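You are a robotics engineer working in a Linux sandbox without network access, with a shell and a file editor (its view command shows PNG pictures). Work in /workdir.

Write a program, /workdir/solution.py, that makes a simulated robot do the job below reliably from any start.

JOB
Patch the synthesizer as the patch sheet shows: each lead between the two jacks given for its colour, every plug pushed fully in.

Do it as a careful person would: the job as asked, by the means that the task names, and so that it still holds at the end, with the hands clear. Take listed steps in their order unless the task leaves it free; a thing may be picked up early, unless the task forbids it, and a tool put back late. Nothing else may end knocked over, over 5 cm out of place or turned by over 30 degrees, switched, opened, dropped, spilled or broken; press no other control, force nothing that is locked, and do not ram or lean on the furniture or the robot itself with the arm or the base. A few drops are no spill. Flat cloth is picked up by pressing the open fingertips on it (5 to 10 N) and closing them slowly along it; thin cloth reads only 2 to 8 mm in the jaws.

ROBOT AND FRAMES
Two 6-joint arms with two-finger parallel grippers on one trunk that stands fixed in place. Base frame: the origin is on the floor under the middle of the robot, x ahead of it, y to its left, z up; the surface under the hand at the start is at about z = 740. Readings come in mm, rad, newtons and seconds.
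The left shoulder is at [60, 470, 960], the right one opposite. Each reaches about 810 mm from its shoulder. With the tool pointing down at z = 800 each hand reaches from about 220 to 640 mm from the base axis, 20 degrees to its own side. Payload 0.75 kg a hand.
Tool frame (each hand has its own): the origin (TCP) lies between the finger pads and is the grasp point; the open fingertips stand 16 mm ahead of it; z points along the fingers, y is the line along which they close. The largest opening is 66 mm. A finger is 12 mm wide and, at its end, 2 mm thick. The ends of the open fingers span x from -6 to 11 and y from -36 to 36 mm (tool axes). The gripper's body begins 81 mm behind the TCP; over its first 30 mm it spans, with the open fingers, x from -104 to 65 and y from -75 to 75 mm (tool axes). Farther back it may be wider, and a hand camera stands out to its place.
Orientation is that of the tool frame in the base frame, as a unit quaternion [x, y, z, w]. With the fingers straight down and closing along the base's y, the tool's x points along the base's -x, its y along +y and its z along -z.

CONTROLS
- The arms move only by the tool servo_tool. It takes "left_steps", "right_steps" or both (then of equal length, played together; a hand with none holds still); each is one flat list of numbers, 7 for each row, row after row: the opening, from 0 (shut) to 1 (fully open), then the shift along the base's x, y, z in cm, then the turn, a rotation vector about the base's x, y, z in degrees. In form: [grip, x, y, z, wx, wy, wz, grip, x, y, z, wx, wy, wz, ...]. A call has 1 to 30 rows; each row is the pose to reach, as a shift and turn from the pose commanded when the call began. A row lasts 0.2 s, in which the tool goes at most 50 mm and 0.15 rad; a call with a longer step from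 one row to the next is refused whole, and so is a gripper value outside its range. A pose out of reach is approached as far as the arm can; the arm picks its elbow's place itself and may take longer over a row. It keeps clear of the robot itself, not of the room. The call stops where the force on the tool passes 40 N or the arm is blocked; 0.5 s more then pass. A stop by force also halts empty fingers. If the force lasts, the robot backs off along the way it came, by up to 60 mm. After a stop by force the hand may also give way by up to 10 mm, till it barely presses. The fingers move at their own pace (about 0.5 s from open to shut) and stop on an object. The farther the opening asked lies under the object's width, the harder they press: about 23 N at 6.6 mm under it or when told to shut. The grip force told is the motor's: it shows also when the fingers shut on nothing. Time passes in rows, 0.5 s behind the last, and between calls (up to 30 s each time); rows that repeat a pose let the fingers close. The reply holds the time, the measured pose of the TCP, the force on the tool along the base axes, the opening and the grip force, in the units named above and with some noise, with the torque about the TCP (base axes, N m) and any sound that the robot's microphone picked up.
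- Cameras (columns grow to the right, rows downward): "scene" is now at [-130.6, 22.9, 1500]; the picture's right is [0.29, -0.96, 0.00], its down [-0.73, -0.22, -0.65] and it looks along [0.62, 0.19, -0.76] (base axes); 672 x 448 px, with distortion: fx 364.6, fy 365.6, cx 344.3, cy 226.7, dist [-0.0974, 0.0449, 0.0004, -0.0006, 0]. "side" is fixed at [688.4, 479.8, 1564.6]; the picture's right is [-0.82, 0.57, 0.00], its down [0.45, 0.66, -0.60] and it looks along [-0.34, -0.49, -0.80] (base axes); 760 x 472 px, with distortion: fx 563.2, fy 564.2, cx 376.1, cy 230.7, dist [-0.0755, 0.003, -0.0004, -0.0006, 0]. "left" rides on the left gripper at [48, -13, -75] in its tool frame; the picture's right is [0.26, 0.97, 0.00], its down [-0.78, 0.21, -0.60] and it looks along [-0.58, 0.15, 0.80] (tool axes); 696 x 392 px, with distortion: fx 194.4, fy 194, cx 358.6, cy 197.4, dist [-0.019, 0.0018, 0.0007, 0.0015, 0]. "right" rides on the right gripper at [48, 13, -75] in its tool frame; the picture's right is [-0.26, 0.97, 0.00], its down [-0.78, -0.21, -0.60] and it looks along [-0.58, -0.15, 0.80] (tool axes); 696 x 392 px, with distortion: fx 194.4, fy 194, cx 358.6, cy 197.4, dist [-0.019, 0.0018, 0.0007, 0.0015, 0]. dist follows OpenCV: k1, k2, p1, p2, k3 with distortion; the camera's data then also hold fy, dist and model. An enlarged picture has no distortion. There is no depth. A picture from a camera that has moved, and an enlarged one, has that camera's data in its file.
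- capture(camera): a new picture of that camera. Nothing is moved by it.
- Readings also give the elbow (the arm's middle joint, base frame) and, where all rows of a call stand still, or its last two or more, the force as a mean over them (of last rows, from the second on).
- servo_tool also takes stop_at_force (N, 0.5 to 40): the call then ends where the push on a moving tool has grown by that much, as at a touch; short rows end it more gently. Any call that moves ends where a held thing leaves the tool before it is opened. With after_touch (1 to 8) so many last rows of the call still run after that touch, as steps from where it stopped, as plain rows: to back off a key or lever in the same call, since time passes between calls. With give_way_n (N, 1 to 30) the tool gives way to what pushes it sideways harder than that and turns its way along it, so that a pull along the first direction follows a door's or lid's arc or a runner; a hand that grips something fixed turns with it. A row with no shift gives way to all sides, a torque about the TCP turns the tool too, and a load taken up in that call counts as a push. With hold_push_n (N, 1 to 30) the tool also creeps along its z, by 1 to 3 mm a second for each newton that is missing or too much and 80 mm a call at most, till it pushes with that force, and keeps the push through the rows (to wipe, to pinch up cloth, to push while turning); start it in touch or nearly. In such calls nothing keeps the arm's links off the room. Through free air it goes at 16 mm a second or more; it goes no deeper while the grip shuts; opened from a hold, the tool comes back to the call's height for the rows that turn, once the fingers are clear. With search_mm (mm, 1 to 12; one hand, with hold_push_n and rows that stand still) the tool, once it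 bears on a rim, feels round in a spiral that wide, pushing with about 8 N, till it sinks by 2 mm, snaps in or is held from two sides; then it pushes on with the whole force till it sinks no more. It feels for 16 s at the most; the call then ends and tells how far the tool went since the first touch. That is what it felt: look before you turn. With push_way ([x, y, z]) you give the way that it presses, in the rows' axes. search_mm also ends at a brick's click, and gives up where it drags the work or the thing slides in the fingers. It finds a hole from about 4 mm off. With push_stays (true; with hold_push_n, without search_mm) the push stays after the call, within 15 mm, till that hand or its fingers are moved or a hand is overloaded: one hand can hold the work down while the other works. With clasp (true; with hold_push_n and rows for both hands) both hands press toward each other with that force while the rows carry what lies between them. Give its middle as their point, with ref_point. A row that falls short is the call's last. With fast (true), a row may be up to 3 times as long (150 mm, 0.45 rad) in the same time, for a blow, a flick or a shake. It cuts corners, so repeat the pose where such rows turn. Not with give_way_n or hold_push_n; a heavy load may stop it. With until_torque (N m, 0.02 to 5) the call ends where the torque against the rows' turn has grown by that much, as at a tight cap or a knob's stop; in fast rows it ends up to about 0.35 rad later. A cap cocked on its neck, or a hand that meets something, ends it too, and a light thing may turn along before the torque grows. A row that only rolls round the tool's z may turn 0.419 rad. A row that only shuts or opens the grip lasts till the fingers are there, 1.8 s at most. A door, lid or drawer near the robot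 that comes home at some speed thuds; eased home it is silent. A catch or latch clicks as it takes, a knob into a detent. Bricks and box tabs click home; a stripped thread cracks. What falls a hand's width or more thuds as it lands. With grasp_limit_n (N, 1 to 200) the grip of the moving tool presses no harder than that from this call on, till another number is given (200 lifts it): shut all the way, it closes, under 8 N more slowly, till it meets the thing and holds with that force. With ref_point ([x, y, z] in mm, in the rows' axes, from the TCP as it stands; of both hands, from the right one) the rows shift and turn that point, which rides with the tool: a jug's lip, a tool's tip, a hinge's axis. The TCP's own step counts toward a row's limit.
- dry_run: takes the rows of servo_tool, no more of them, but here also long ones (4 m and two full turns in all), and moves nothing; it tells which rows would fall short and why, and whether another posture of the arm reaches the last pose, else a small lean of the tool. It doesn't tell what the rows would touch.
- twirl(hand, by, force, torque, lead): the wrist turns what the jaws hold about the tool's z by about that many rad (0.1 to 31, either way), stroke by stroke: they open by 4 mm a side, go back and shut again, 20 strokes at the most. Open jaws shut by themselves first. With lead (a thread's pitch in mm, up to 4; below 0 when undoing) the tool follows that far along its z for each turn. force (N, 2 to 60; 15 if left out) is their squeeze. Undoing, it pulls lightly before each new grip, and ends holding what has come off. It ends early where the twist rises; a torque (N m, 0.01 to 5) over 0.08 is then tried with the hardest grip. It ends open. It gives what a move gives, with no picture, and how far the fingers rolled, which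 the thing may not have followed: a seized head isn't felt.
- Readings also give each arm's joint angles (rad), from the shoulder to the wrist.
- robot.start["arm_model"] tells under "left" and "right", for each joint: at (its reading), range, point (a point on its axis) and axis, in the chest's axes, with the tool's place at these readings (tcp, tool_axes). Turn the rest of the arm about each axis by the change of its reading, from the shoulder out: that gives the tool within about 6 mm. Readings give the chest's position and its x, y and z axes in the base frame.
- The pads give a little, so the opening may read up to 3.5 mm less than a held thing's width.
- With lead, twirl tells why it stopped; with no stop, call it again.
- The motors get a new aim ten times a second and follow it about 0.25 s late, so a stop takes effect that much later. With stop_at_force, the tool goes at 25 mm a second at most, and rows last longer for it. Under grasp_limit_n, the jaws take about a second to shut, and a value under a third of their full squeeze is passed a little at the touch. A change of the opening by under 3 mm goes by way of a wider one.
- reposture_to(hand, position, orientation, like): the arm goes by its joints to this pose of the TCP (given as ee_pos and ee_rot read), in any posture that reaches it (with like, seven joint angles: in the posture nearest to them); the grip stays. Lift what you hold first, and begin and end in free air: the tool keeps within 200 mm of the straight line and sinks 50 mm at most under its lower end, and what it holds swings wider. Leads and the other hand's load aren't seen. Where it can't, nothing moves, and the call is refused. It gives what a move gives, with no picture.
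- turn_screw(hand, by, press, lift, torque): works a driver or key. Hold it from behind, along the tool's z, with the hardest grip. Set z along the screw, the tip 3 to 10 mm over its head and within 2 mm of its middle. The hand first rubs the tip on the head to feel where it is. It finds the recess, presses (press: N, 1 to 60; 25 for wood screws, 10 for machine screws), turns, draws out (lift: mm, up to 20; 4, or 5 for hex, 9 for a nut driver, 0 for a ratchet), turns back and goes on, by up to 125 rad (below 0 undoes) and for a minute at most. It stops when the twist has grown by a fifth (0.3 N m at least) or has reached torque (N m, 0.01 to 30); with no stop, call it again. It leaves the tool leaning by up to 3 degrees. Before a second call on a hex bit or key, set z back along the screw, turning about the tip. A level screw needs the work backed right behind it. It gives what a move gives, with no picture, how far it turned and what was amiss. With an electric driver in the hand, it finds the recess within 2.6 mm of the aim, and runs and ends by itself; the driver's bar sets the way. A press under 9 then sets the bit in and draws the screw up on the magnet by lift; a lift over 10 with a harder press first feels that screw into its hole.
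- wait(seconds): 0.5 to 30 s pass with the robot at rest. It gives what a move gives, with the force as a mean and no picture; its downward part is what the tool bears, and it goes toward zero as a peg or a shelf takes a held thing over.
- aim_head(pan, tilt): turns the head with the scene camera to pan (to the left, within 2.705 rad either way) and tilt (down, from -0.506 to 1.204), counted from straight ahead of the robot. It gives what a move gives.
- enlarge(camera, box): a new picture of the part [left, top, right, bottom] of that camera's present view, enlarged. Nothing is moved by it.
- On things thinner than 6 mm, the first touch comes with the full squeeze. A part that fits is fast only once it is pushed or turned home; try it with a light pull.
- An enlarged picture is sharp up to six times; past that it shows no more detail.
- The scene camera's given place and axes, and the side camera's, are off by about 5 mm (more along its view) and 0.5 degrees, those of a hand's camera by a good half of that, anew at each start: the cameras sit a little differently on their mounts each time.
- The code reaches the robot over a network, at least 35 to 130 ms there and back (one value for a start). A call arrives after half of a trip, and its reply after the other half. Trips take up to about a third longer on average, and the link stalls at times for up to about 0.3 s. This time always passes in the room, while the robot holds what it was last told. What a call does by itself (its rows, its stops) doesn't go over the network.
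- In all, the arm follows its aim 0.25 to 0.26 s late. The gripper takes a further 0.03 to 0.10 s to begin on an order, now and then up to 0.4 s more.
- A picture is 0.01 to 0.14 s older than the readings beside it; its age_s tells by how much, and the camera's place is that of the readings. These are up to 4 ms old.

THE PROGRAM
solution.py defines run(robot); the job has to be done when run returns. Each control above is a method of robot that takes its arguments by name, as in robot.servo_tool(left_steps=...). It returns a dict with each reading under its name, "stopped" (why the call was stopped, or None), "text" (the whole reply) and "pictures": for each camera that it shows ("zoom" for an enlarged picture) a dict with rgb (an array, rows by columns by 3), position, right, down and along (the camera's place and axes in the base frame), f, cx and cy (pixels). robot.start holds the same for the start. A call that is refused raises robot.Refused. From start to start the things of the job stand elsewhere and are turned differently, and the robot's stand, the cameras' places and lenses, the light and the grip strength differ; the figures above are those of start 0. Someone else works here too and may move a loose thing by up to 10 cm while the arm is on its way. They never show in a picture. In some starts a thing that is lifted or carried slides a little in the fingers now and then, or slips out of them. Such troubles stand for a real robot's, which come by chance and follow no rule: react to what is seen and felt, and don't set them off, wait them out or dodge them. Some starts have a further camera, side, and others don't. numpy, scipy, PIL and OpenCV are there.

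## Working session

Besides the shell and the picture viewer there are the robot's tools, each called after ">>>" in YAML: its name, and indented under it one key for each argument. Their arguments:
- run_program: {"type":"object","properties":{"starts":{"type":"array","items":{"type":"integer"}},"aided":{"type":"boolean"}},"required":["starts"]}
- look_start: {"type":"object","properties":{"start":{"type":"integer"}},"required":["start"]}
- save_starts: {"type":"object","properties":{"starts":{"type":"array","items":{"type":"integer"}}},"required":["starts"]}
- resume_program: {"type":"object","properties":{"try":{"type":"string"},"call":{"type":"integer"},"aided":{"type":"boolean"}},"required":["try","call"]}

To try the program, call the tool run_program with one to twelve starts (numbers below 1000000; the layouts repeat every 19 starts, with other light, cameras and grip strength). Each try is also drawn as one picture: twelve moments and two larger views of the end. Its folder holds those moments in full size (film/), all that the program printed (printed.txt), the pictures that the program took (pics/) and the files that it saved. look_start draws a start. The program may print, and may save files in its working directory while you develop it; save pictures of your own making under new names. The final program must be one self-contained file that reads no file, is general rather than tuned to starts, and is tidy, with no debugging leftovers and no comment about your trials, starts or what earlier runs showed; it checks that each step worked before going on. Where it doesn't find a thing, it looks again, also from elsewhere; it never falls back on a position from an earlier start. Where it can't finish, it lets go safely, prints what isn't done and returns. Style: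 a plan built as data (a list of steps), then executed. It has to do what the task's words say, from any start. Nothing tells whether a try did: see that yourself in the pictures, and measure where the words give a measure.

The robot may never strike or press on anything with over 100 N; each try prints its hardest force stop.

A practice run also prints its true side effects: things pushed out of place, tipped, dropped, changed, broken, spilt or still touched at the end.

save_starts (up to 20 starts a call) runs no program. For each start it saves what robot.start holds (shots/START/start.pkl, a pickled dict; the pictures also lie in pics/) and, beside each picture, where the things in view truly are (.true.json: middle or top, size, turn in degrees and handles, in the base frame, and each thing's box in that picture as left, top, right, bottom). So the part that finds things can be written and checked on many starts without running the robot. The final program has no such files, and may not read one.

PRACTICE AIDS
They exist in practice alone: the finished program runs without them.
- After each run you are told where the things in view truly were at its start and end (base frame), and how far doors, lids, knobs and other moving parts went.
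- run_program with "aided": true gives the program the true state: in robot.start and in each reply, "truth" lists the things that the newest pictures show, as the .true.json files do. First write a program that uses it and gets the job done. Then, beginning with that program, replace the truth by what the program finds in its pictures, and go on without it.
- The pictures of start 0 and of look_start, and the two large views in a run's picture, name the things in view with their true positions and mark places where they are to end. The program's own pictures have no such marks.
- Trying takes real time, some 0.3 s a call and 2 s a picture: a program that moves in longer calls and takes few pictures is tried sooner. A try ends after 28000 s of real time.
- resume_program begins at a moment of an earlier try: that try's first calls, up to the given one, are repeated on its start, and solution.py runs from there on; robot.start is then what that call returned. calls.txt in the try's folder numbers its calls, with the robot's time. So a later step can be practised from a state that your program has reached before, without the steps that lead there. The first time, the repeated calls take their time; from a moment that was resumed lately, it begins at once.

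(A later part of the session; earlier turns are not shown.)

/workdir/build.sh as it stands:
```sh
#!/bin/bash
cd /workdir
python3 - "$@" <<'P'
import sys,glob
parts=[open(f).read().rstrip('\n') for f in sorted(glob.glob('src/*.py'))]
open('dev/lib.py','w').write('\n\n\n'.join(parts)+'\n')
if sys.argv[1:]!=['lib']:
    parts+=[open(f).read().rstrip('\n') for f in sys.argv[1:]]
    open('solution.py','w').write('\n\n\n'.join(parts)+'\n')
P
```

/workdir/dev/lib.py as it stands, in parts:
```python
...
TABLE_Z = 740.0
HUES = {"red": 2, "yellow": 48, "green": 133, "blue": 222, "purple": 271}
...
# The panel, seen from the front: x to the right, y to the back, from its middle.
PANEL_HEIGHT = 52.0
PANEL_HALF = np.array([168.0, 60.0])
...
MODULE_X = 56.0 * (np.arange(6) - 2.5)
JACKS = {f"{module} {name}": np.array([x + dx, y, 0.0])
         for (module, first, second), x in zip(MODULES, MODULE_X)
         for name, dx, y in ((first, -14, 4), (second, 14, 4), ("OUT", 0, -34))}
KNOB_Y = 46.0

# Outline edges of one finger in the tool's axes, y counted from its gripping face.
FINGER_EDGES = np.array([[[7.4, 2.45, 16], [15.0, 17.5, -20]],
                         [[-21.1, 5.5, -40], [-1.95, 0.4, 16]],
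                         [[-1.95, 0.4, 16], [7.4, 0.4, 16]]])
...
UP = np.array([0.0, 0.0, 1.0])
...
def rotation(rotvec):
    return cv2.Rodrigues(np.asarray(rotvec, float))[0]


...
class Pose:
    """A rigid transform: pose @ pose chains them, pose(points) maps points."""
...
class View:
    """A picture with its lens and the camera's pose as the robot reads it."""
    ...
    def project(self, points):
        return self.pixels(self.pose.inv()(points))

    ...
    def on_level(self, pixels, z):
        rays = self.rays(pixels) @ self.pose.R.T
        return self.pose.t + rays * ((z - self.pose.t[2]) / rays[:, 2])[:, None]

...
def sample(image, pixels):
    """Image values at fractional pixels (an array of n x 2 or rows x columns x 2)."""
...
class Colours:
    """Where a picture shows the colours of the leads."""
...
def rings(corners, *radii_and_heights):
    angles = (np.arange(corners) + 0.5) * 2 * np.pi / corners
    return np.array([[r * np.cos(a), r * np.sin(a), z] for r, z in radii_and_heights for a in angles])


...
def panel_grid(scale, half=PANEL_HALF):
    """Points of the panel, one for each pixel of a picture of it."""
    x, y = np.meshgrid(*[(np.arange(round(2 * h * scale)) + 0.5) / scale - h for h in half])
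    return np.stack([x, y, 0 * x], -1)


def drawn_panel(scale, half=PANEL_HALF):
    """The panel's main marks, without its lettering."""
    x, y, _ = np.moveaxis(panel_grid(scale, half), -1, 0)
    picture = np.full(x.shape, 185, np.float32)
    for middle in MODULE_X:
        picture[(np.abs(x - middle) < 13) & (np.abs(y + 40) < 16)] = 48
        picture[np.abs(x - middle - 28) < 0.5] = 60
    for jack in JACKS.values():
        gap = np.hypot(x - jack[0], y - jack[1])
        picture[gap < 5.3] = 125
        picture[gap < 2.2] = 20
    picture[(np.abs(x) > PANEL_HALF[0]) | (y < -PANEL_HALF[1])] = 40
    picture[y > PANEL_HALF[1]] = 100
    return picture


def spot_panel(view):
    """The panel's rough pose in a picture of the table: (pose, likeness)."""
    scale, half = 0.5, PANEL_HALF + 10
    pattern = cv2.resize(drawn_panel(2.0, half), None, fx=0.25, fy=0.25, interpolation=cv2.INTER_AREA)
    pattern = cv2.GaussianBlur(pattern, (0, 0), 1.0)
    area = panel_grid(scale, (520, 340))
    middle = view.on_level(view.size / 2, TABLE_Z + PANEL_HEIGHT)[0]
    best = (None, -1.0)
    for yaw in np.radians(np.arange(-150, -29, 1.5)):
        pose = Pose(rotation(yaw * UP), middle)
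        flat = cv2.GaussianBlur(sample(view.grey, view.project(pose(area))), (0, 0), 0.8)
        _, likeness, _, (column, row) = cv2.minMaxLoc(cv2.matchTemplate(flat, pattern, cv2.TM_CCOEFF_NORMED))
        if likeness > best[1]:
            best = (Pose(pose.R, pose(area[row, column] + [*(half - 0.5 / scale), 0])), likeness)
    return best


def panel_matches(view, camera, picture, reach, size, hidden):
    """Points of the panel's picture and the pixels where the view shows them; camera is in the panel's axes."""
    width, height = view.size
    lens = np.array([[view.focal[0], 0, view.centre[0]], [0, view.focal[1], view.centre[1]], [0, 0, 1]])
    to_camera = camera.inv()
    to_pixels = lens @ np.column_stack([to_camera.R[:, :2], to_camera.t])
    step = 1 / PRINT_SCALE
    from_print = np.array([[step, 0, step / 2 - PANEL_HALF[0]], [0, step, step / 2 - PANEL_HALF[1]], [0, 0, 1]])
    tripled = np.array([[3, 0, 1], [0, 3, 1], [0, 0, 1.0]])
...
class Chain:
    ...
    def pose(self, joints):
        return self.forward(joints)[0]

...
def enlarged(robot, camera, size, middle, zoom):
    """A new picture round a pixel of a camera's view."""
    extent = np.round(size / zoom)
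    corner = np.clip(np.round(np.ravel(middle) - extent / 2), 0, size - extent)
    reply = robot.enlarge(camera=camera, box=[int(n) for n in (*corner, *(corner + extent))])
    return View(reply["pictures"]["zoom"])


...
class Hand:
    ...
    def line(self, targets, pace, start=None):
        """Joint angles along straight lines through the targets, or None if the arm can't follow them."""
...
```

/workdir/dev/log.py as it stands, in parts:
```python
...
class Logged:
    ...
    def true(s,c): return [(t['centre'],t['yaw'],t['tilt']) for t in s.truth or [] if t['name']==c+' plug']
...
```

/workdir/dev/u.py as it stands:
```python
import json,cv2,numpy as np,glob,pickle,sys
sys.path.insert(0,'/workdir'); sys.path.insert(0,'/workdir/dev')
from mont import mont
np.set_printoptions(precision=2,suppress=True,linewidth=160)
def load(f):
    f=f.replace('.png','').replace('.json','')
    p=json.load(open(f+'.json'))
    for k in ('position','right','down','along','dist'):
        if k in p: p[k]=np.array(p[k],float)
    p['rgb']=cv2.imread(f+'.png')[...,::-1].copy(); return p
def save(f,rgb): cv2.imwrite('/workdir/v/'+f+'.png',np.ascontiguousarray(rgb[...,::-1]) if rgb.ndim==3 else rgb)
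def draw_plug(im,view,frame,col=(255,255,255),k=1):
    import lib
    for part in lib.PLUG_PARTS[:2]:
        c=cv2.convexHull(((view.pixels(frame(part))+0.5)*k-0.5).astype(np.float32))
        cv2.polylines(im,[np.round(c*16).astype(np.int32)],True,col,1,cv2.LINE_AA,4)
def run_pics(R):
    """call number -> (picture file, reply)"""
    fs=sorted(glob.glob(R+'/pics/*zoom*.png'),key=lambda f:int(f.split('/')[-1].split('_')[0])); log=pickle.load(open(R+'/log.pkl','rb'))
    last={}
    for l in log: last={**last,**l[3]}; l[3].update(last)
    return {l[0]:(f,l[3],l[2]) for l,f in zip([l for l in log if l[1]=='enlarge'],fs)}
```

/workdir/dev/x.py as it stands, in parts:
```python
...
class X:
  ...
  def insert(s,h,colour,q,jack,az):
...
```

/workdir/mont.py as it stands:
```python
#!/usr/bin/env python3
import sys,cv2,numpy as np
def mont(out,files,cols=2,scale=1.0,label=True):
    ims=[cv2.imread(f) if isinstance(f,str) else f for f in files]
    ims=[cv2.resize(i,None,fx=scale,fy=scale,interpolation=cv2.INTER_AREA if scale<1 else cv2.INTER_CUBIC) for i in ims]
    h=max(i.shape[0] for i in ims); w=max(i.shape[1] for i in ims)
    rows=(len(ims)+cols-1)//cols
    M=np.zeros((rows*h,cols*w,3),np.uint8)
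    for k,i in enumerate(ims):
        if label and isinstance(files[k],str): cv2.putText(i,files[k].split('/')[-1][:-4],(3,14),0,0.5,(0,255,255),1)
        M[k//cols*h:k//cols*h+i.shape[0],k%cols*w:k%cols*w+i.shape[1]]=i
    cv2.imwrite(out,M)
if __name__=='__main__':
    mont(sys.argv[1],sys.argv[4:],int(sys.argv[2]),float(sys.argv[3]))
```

View /workdir/v/a.png

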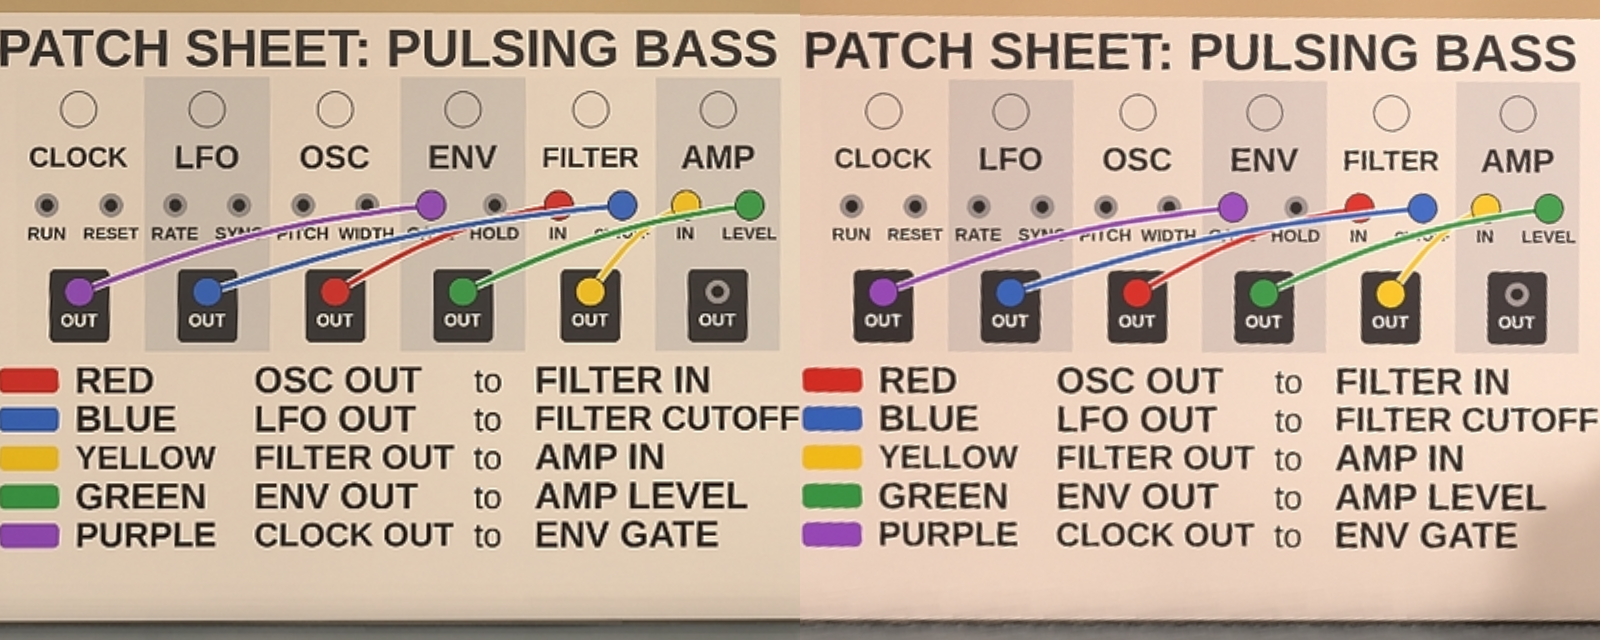

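```bash
cd /workdir && python3 - <<'E'
import sys; sys.path.insert(0,'dev')
from u import *
from lib import *
outs=[]
for s in range(19):
    st=pickle.load(open(f'shots/{s}/start.pkl','rb'))
    v=View(st['pictures']['scene'])
    T=Pose(rotation(-np.pi/2*UP),[470,0,740])
    k=0.36
    im=sample(v.rgb,v.project(T(panel_grid(k,(620,310)))))[::-1].copy()
    for x in (200,400,600): cv2.line(im,(0,int((780-x)*k)),(1000,int((780-x)*k)),(0,255,255),1)
    for y in (-400,0,400): cv2.line(im,(int((620-y)*k),0),(int((620-y)*k),1000),(0,255,255),1)
    cv2.putText(im,str(s),(3,215),0,0.6,(255,255,0),2)
    outs.append(im[...,::-1].copy())
mont('v/a.png',outs,4)
E
```

```text
(no output)
```

View /workdir/v/a.png

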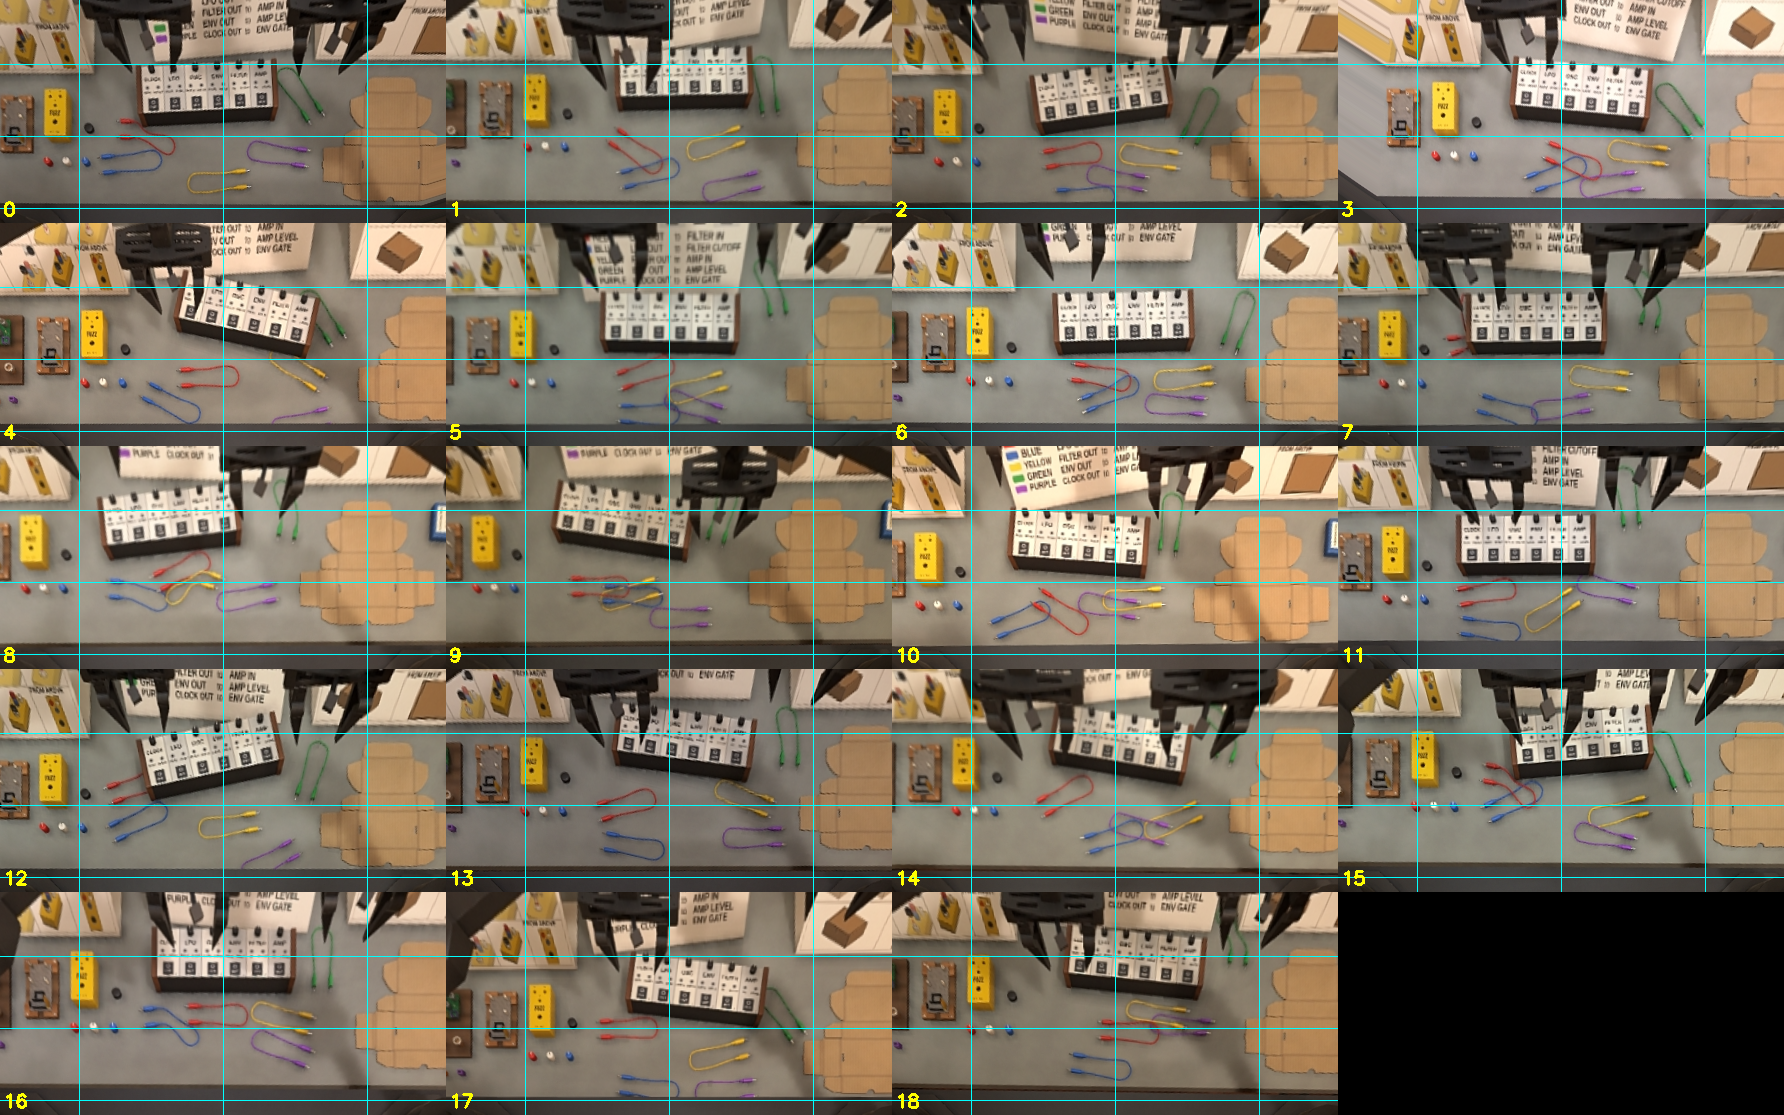

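```bash
cd /workdir && python3 - <<'E'
import sys; sys.path.insert(0,'dev')
from u import *
from lib import *
outs=[]
for s in (7,26,12,31):
    st=pickle.load(open(f'shots/{s}/start.pkl','rb'))
    T=json.load(open(f'shots/{s}/pics/000_scene.true.json'))['things']
    print(s,[(t['name'],t['centre'],t['yaw'],t['tilt']) for t in T if t['name'].startswith('red p')])
    c=np.mean([t['centre'] for t in T if t['name']=='red plug'],0)+[0,-60,0]
    for cam in ('scene','side','left'):
        if cam not in st['pictures']: continue
        v=View(st['pictures'][cam]); p=v.project(c)
        outs.append(cv2.resize(cv2.getRectSubPix(v.rgb,(140,100),tuple(p)),None,fx=3,fy=3,interpolation=cv2.INTER_CUBIC)[...,::-1].copy())
mont('v/a.png',outs,4)
E
```

```text
Traceback (most recent call last):
  File "<stdin>", line 8, in <module>
KeyError: 'yaw'
```

View /workdir/v/a.png

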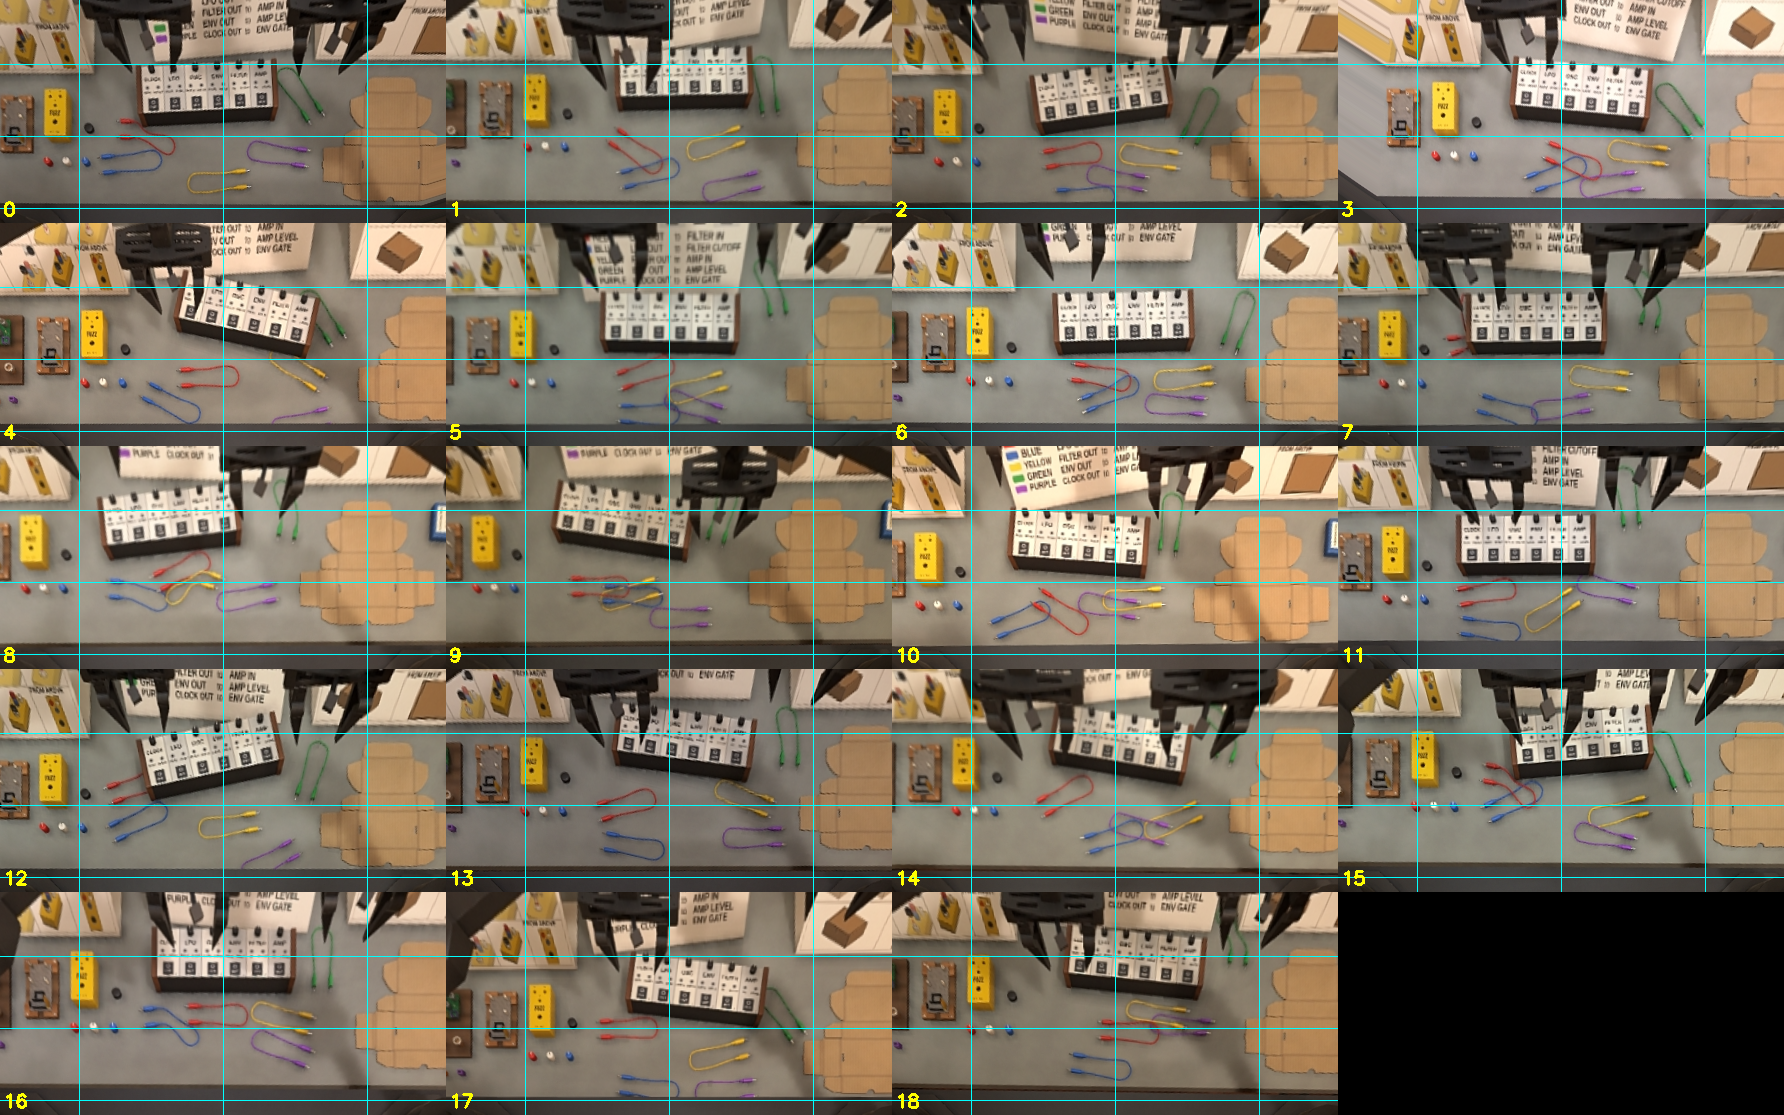

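```bash
cd /workdir && rm v/a.png; python3 - <<'E'
import sys; sys.path.insert(0,'dev')
from u import *
from lib import *
outs=[]
for s in (7,26,12,31):
    st=pickle.load(open(f'shots/{s}/start.pkl','rb'))
    T=json.load(open(f'shots/{s}/pics/000_scene.true.json'))['things']
    print(s,[(t['name'],t['centre'],t.get('yaw'),t.get('tilt'),t.get('size')) for t in T if t['name'].startswith('red p')])
    c=np.mean([t['centre'] for t in T if t['name']=='red plug'],0)+[0,-60,0]
    for cam in ('scene','side'):
        if cam not in st['pictures']: continue
        v=View(st['pictures'][cam]); p=v.project(c)
        outs.append(cv2.resize(cv2.getRectSubPix(v.rgb,(120,90),tuple(p)),None,fx=3,fy=3,interpolation=cv2.INTER_CUBIC)[...,::-1].copy())
mont('v/a.png',outs,4)
E
```

```text
7 [('red patch lead', [492.0, 259.0, 760.0], None, None, None), ('red plug', [416.0, 296.0, 745.0], 21.0, 90, [11.0, 11.0, 50.0]), ('red plug', [456.0, 304.0, 745.0], 5.0, 90, [11.0, 11.0, 50.0])]
26 [('red patch lead', [492.0, 259.0, 760.0], None, None, None), ('red plug', [416.0, 296.0, 745.0], 21.0, 90, [11.0, 11.0, 50.0]), ('red plug', [456.0, 304.0, 745.0], 5.0, 90, [11.0, 11.0, 50.0])]
12 [('red patch lead', [459.0, 216.0, 742.0], None, None, None), ('red plug', [406.0, 294.0, 745.0], 20.0, 90, [11.0, 11.0, 50.0]), ('red plug', [448.0, 309.0, 745.0], 20.0, 90, [11.0, 11.0, 50.0])]
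31 [('red patch lead', [459.0, 216.0, 742.0], None, None, None), ('red plug', [406.0, 294.0, 745.0], 20.0, 90, [11.0, 11.0, 50.0]), ('red plug', [448.0, 309.0, 745.0], 20.0, 90, [11.0, 11.0, 50.0])]
```

View /workdir/v/a.png

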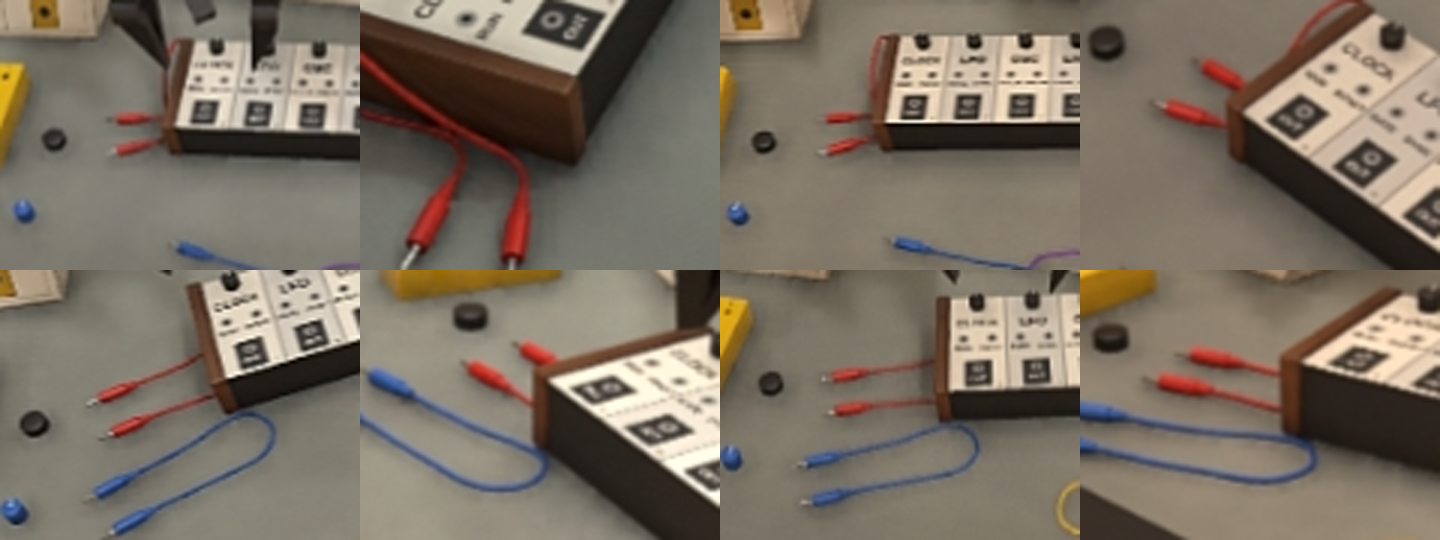

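```bash
cd /workdir && python3 - <<'E'
import re
p='src/40_panel.py'; s=open(p).read()
a=s.index('def drawn_panel'); b=s.index('def panel_matches')
s=s[:a]+'''def drawn_jacks(scale, half):
    """The jacks, and the dark boxes round the outputs."""
    x, y, _ = np.moveaxis(panel_grid(scale, half), -1, 0)
    picture = np.full(x.shape, 185, np.float32)
    for middle in MODULE_X:
        picture[(np.abs(x - middle) < 13) & (np.abs(y + 40) < 16)] = 48
    for jack in JACKS.values():
        gap = np.hypot(x - jack[0], y - jack[1])
        picture[gap < 5.3] = 125
        picture[gap < 2.2] = 20
    return picture


def drawn_panel(scale, half=PANEL_HALF):
    """The panel's main marks and its surroundings, without its lettering."""
    x, y, _ = np.moveaxis(panel_grid(scale, half), -1, 0)
    picture = drawn_jacks(scale, half)
    picture[np.abs(x[..., None] - MODULE_X - 28).min(-1) < 0.5] = 60
    picture[(np.abs(x) > PANEL_HALF[0]) | (y < -PANEL_HALF[1])] = 40
    picture[y > PANEL_HALF[1]] = 100
    return picture


def spot(view, image, draw, half, planes, area_half):
    """Where on any of these planes the image is most like a drawing: (pose, likeness)."""
    scale = 0.5
    pattern = cv2.resize(draw(4 * scale, half), None, fx=0.25, fy=0.25, interpolation=cv2.INTER_AREA)
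    pattern = cv2.GaussianBlur(pattern, (0, 0), 1.0)
    area = panel_grid(scale, area_half)
    best = (planes[0], -1.0)
    for plane in planes:
        flat = cv2.GaussianBlur(sample(image, view.project(plane(area))), (0, 0), 0.8)
        _, likeness, _, (column, row) = cv2.minMaxLoc(cv2.matchTemplate(flat, pattern, cv2.TM_CCOEFF_NORMED))
        if likeness > best[1]:
            best = (Pose(plane.R, plane(area[row, column] + [*(half - 0.5 / scale), 0])), likeness)
    return best


def spot_panel(view):
    """The panel's rough pose in a picture of the table: (pose, likeness)."""
    middle = view.on_level(view.size / 2, PANEL_Z)[0]
    planes = [Pose(rotation(yaw * UP), middle) for yaw in np.radians(np.arange(-150, -29, 1.5))]
    return spot(view, view.grey, drawn_panel, PANEL_HALF + 10, planes, (520, 340))


'''+s[b:]
s=s.replace('TABLE_Z + PANEL_HEIGHT','PANEL_Z')
open(p,'w').write(s)
p='src/00_head.py'; s=open(p).read()
s=s.replace('PANEL_HEIGHT = 52.0','PANEL_Z = TABLE_Z + 52.0')
s=s.replace('''KNOB_Y = 46.0
''','''KNOB_Y = 46.0

# The patch sheet leans back and shows the panel enlarged, this far up from its foot.
SHEET_LEAN, DIAGRAM_SCALE, DIAGRAM_RISE = np.radians(30), 1.13, 201.0
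''')
open(p,'w').write(s)
E
cat > src/42_sheet.py <<'E'
# ---------------------------------------------------------------- the patch sheet

def read_sheet(view):
    """The two jacks that the sheet's diagram marks with each colour, and the diagram's pose."""
    def planes(pixel, yaws, rises):
        lean = rotation([np.pi / 2 - SHEET_LEAN, 0, 0])
        return [Pose(DIAGRAM_SCALE * rotation(yaw * UP) @ lean, view.on_level(pixel, height + rise)[0])
                for yaw in yaws for rise in rises]

    height = TABLE_Z + DIAGRAM_RISE * np.cos(SHEET_LEAN)
    image = view.rgb.min(-1).astype(np.float32)
    diagram = spot(view, image, drawn_jacks, PANEL_HALF,
                   planes(view.size / 2, np.radians(np.arange(-130, -49, 2)), [0]), (400, 230))[0]
    for _ in range(2):
        yaws = np.arctan2(diagram.R[1, 0], diagram.R[0, 0]) + np.radians(np.arange(-2, 2.1, 1))
        diagram, likeness = spot(view, image, drawn_jacks, PANEL_HALF,
                                 planes(view.project(diagram.t), yaws, np.arange(-24, 25, 6)), PANEL_HALF + [70, 20])

    colours = Colours(view.rgb)
    dot = rings(12, (1.5, 0), (3.0, 0), (4.5, 0))
    patch = {}
    for colour in HUES:
        tint = colours.likeness(colour)
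        marks = sorted((sample(tint, view.project(diagram(place + dot))).mean(), jack) for jack, place in JACKS.items())
        print(colour, round(likeness, 2), [(round(float(a), 2), b) for a, b in marks[-3:]]) if getattr(read_sheet, 'debug', 0) else None #DEV
        if marks[-2][0] > max(0.25, 1.2 * marks[-3][0]):
            patch[colour] = (marks[-1][1], marks[-2][1])
    return patch, Pose(diagram.R / DIAGRAM_SCALE, diagram.t)
E
./build.sh lib; python3 - <<'E'
import sys,time; sys.path.insert(0,'dev')
from u import *
from lib import *
read_sheet.debug=1
for s in range(1,7):
    v=View(load(run_pics(f'runs/017_start{s}')[7][0]))
    t=time.time(); p,d=read_sheet(v); print(s,d([0,-201,0]),np.degrees(np.arctan2(d.R[1,0],d.R[0,0])),time.time()-t)
E
```

```text
red 0.87 [(0.0, 'OSC WIDTH'), (0.68, 'FILTER IN'), (0.99, 'OSC OUT')]
yellow 0.87 [(0.0, 'OSC WIDTH'), (0.87, 'AMP IN'), (1.0, 'FILTER OUT')]
green 0.87 [(0.0, 'OSC WIDTH'), (0.96, 'AMP LEVEL'), (0.99, 'ENV OUT')]
blue 0.87 [(0.02, 'FILTER IN'), (1.0, 'FILTER CUTOFF'), (1.0, 'LFO OUT')]
purple 0.87 [(0.09, 'OSC WIDTH'), (0.99, 'CLOCK OUT'), (0.99, 'ENV GATE')]
1 [665.29 -43.58 734.  ] -81.0 0.5829064846038818
red 0.89 [(0.0, 'OSC WIDTH'), (0.54, 'FILTER IN'), (1.0, 'OSC OUT')]
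yellow 0.89 [(0.0, 'OSC WIDTH'), (0.79, 'AMP IN'), (1.0, 'FILTER OUT')]
green 0.89 [(0.02, 'AMP IN'), (0.99, 'AMP LEVEL'), (1.0, 'ENV OUT')]
blue 0.89 [(0.1, 'FILTER IN'), (1.0, 'FILTER CUTOFF'), (1.0, 'LFO OUT')]
purple 0.89 [(0.14, 'OSC WIDTH'), (1.0, 'ENV GATE'), (1.0, 'CLOCK OUT')]
2 [644.85  17.23 734.  ] -98.0 0.5223095417022705
red 0.87 [(0.0, 'OSC WIDTH'), (0.67, 'FILTER IN'), (0.99, 'OSC OUT')]
yellow 0.87 [(0.0, 'OSC WIDTH'), (0.86, 'AMP IN'), (1.0, 'FILTER OUT')]
green 0.87 [(0.01, 'AMP IN'), (0.98, 'AMP LEVEL'), (1.0, 'ENV OUT')]
blue 0.87 [(0.11, 'FILTER IN'), (1.0, 'LFO OUT'), (1.0, 'FILTER CUTOFF')]
purple 0.87 [(0.12, 'OSC WIDTH'), (0.99, 'CLOCK OUT'), (0.99, 'ENV GATE')]
3 [634.19 -94.47 746.  ] -101.0 0.49255824089050293
red 0.86 [(0.0, 'OSC WIDTH'), (0.59, 'FILTER IN'), (0.99, 'OSC OUT')]
yellow 0.86 [(0.0, 'OSC WIDTH'), (0.81, 'AMP IN'), (0.99, 'FILTER OUT')]
green 0.86 [(0.03, 'AMP IN'), (0.99, 'AMP LEVEL'), (0.99, 'ENV OUT')]
blue 0.86 [(0.16, 'FILTER IN'), (1.0, 'FILTER CUTOFF'), (1.0, 'LFO OUT')]
purple 0.86 [(0.15, 'OSC WIDTH'), (1.0, 'CLOCK OUT'), (1.0, 'ENV GATE')]
4 [635.81 -24.81 746.  ] -86.0 0.5100276470184326
red 0.88 [(0.0, 'OSC WIDTH'), (0.61, 'FILTER IN'), (1.0, 'OSC OUT')]
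yellow 0.88 [(0.0, 'OSC WIDTH'), (0.85, 'AMP IN'), (1.0, 'FILTER OUT')]
green 0.88 [(0.0, 'AMP IN'), (0.99, 'AMP LEVEL'), (1.0, 'ENV OUT')]
blue 0.88 [(0.06, 'FILTER IN'), (1.0, 'FILTER CUTOFF'), (1.0, 'LFO OUT')]
purple 0.88 [(0.09, 'OSC WIDTH'), (1.0, 'ENV GATE'), (1.0, 'CLOCK OUT')]
5 [563.14  23.9  740.  ] -89.0 0.4976933002471924
red 0.87 [(0.0, 'OSC WIDTH'), (0.5, 'FILTER IN'), (1.0, 'OSC OUT')]
yellow 0.87 [(0.0, 'OSC WIDTH'), (0.74, 'AMP IN'), (0.99, 'FILTER OUT')]
green 0.87 [(0.06, 'AMP IN'), (0.99, 'AMP LEVEL'), (1.0, 'ENV OUT')]
blue 0.87 [(0.17, 'FILTER IN'), (1.0, 'FILTER CUTOFF'), (1.0, 'LFO OUT')]
purple 0.87 [(0.17, 'OSC WIDTH'), (0.99, 'CLOCK OUT'), (1.0, 'ENV GATE')]
6 [673.73   2.51 740.  ] -90.0 0.5051887035369873
```

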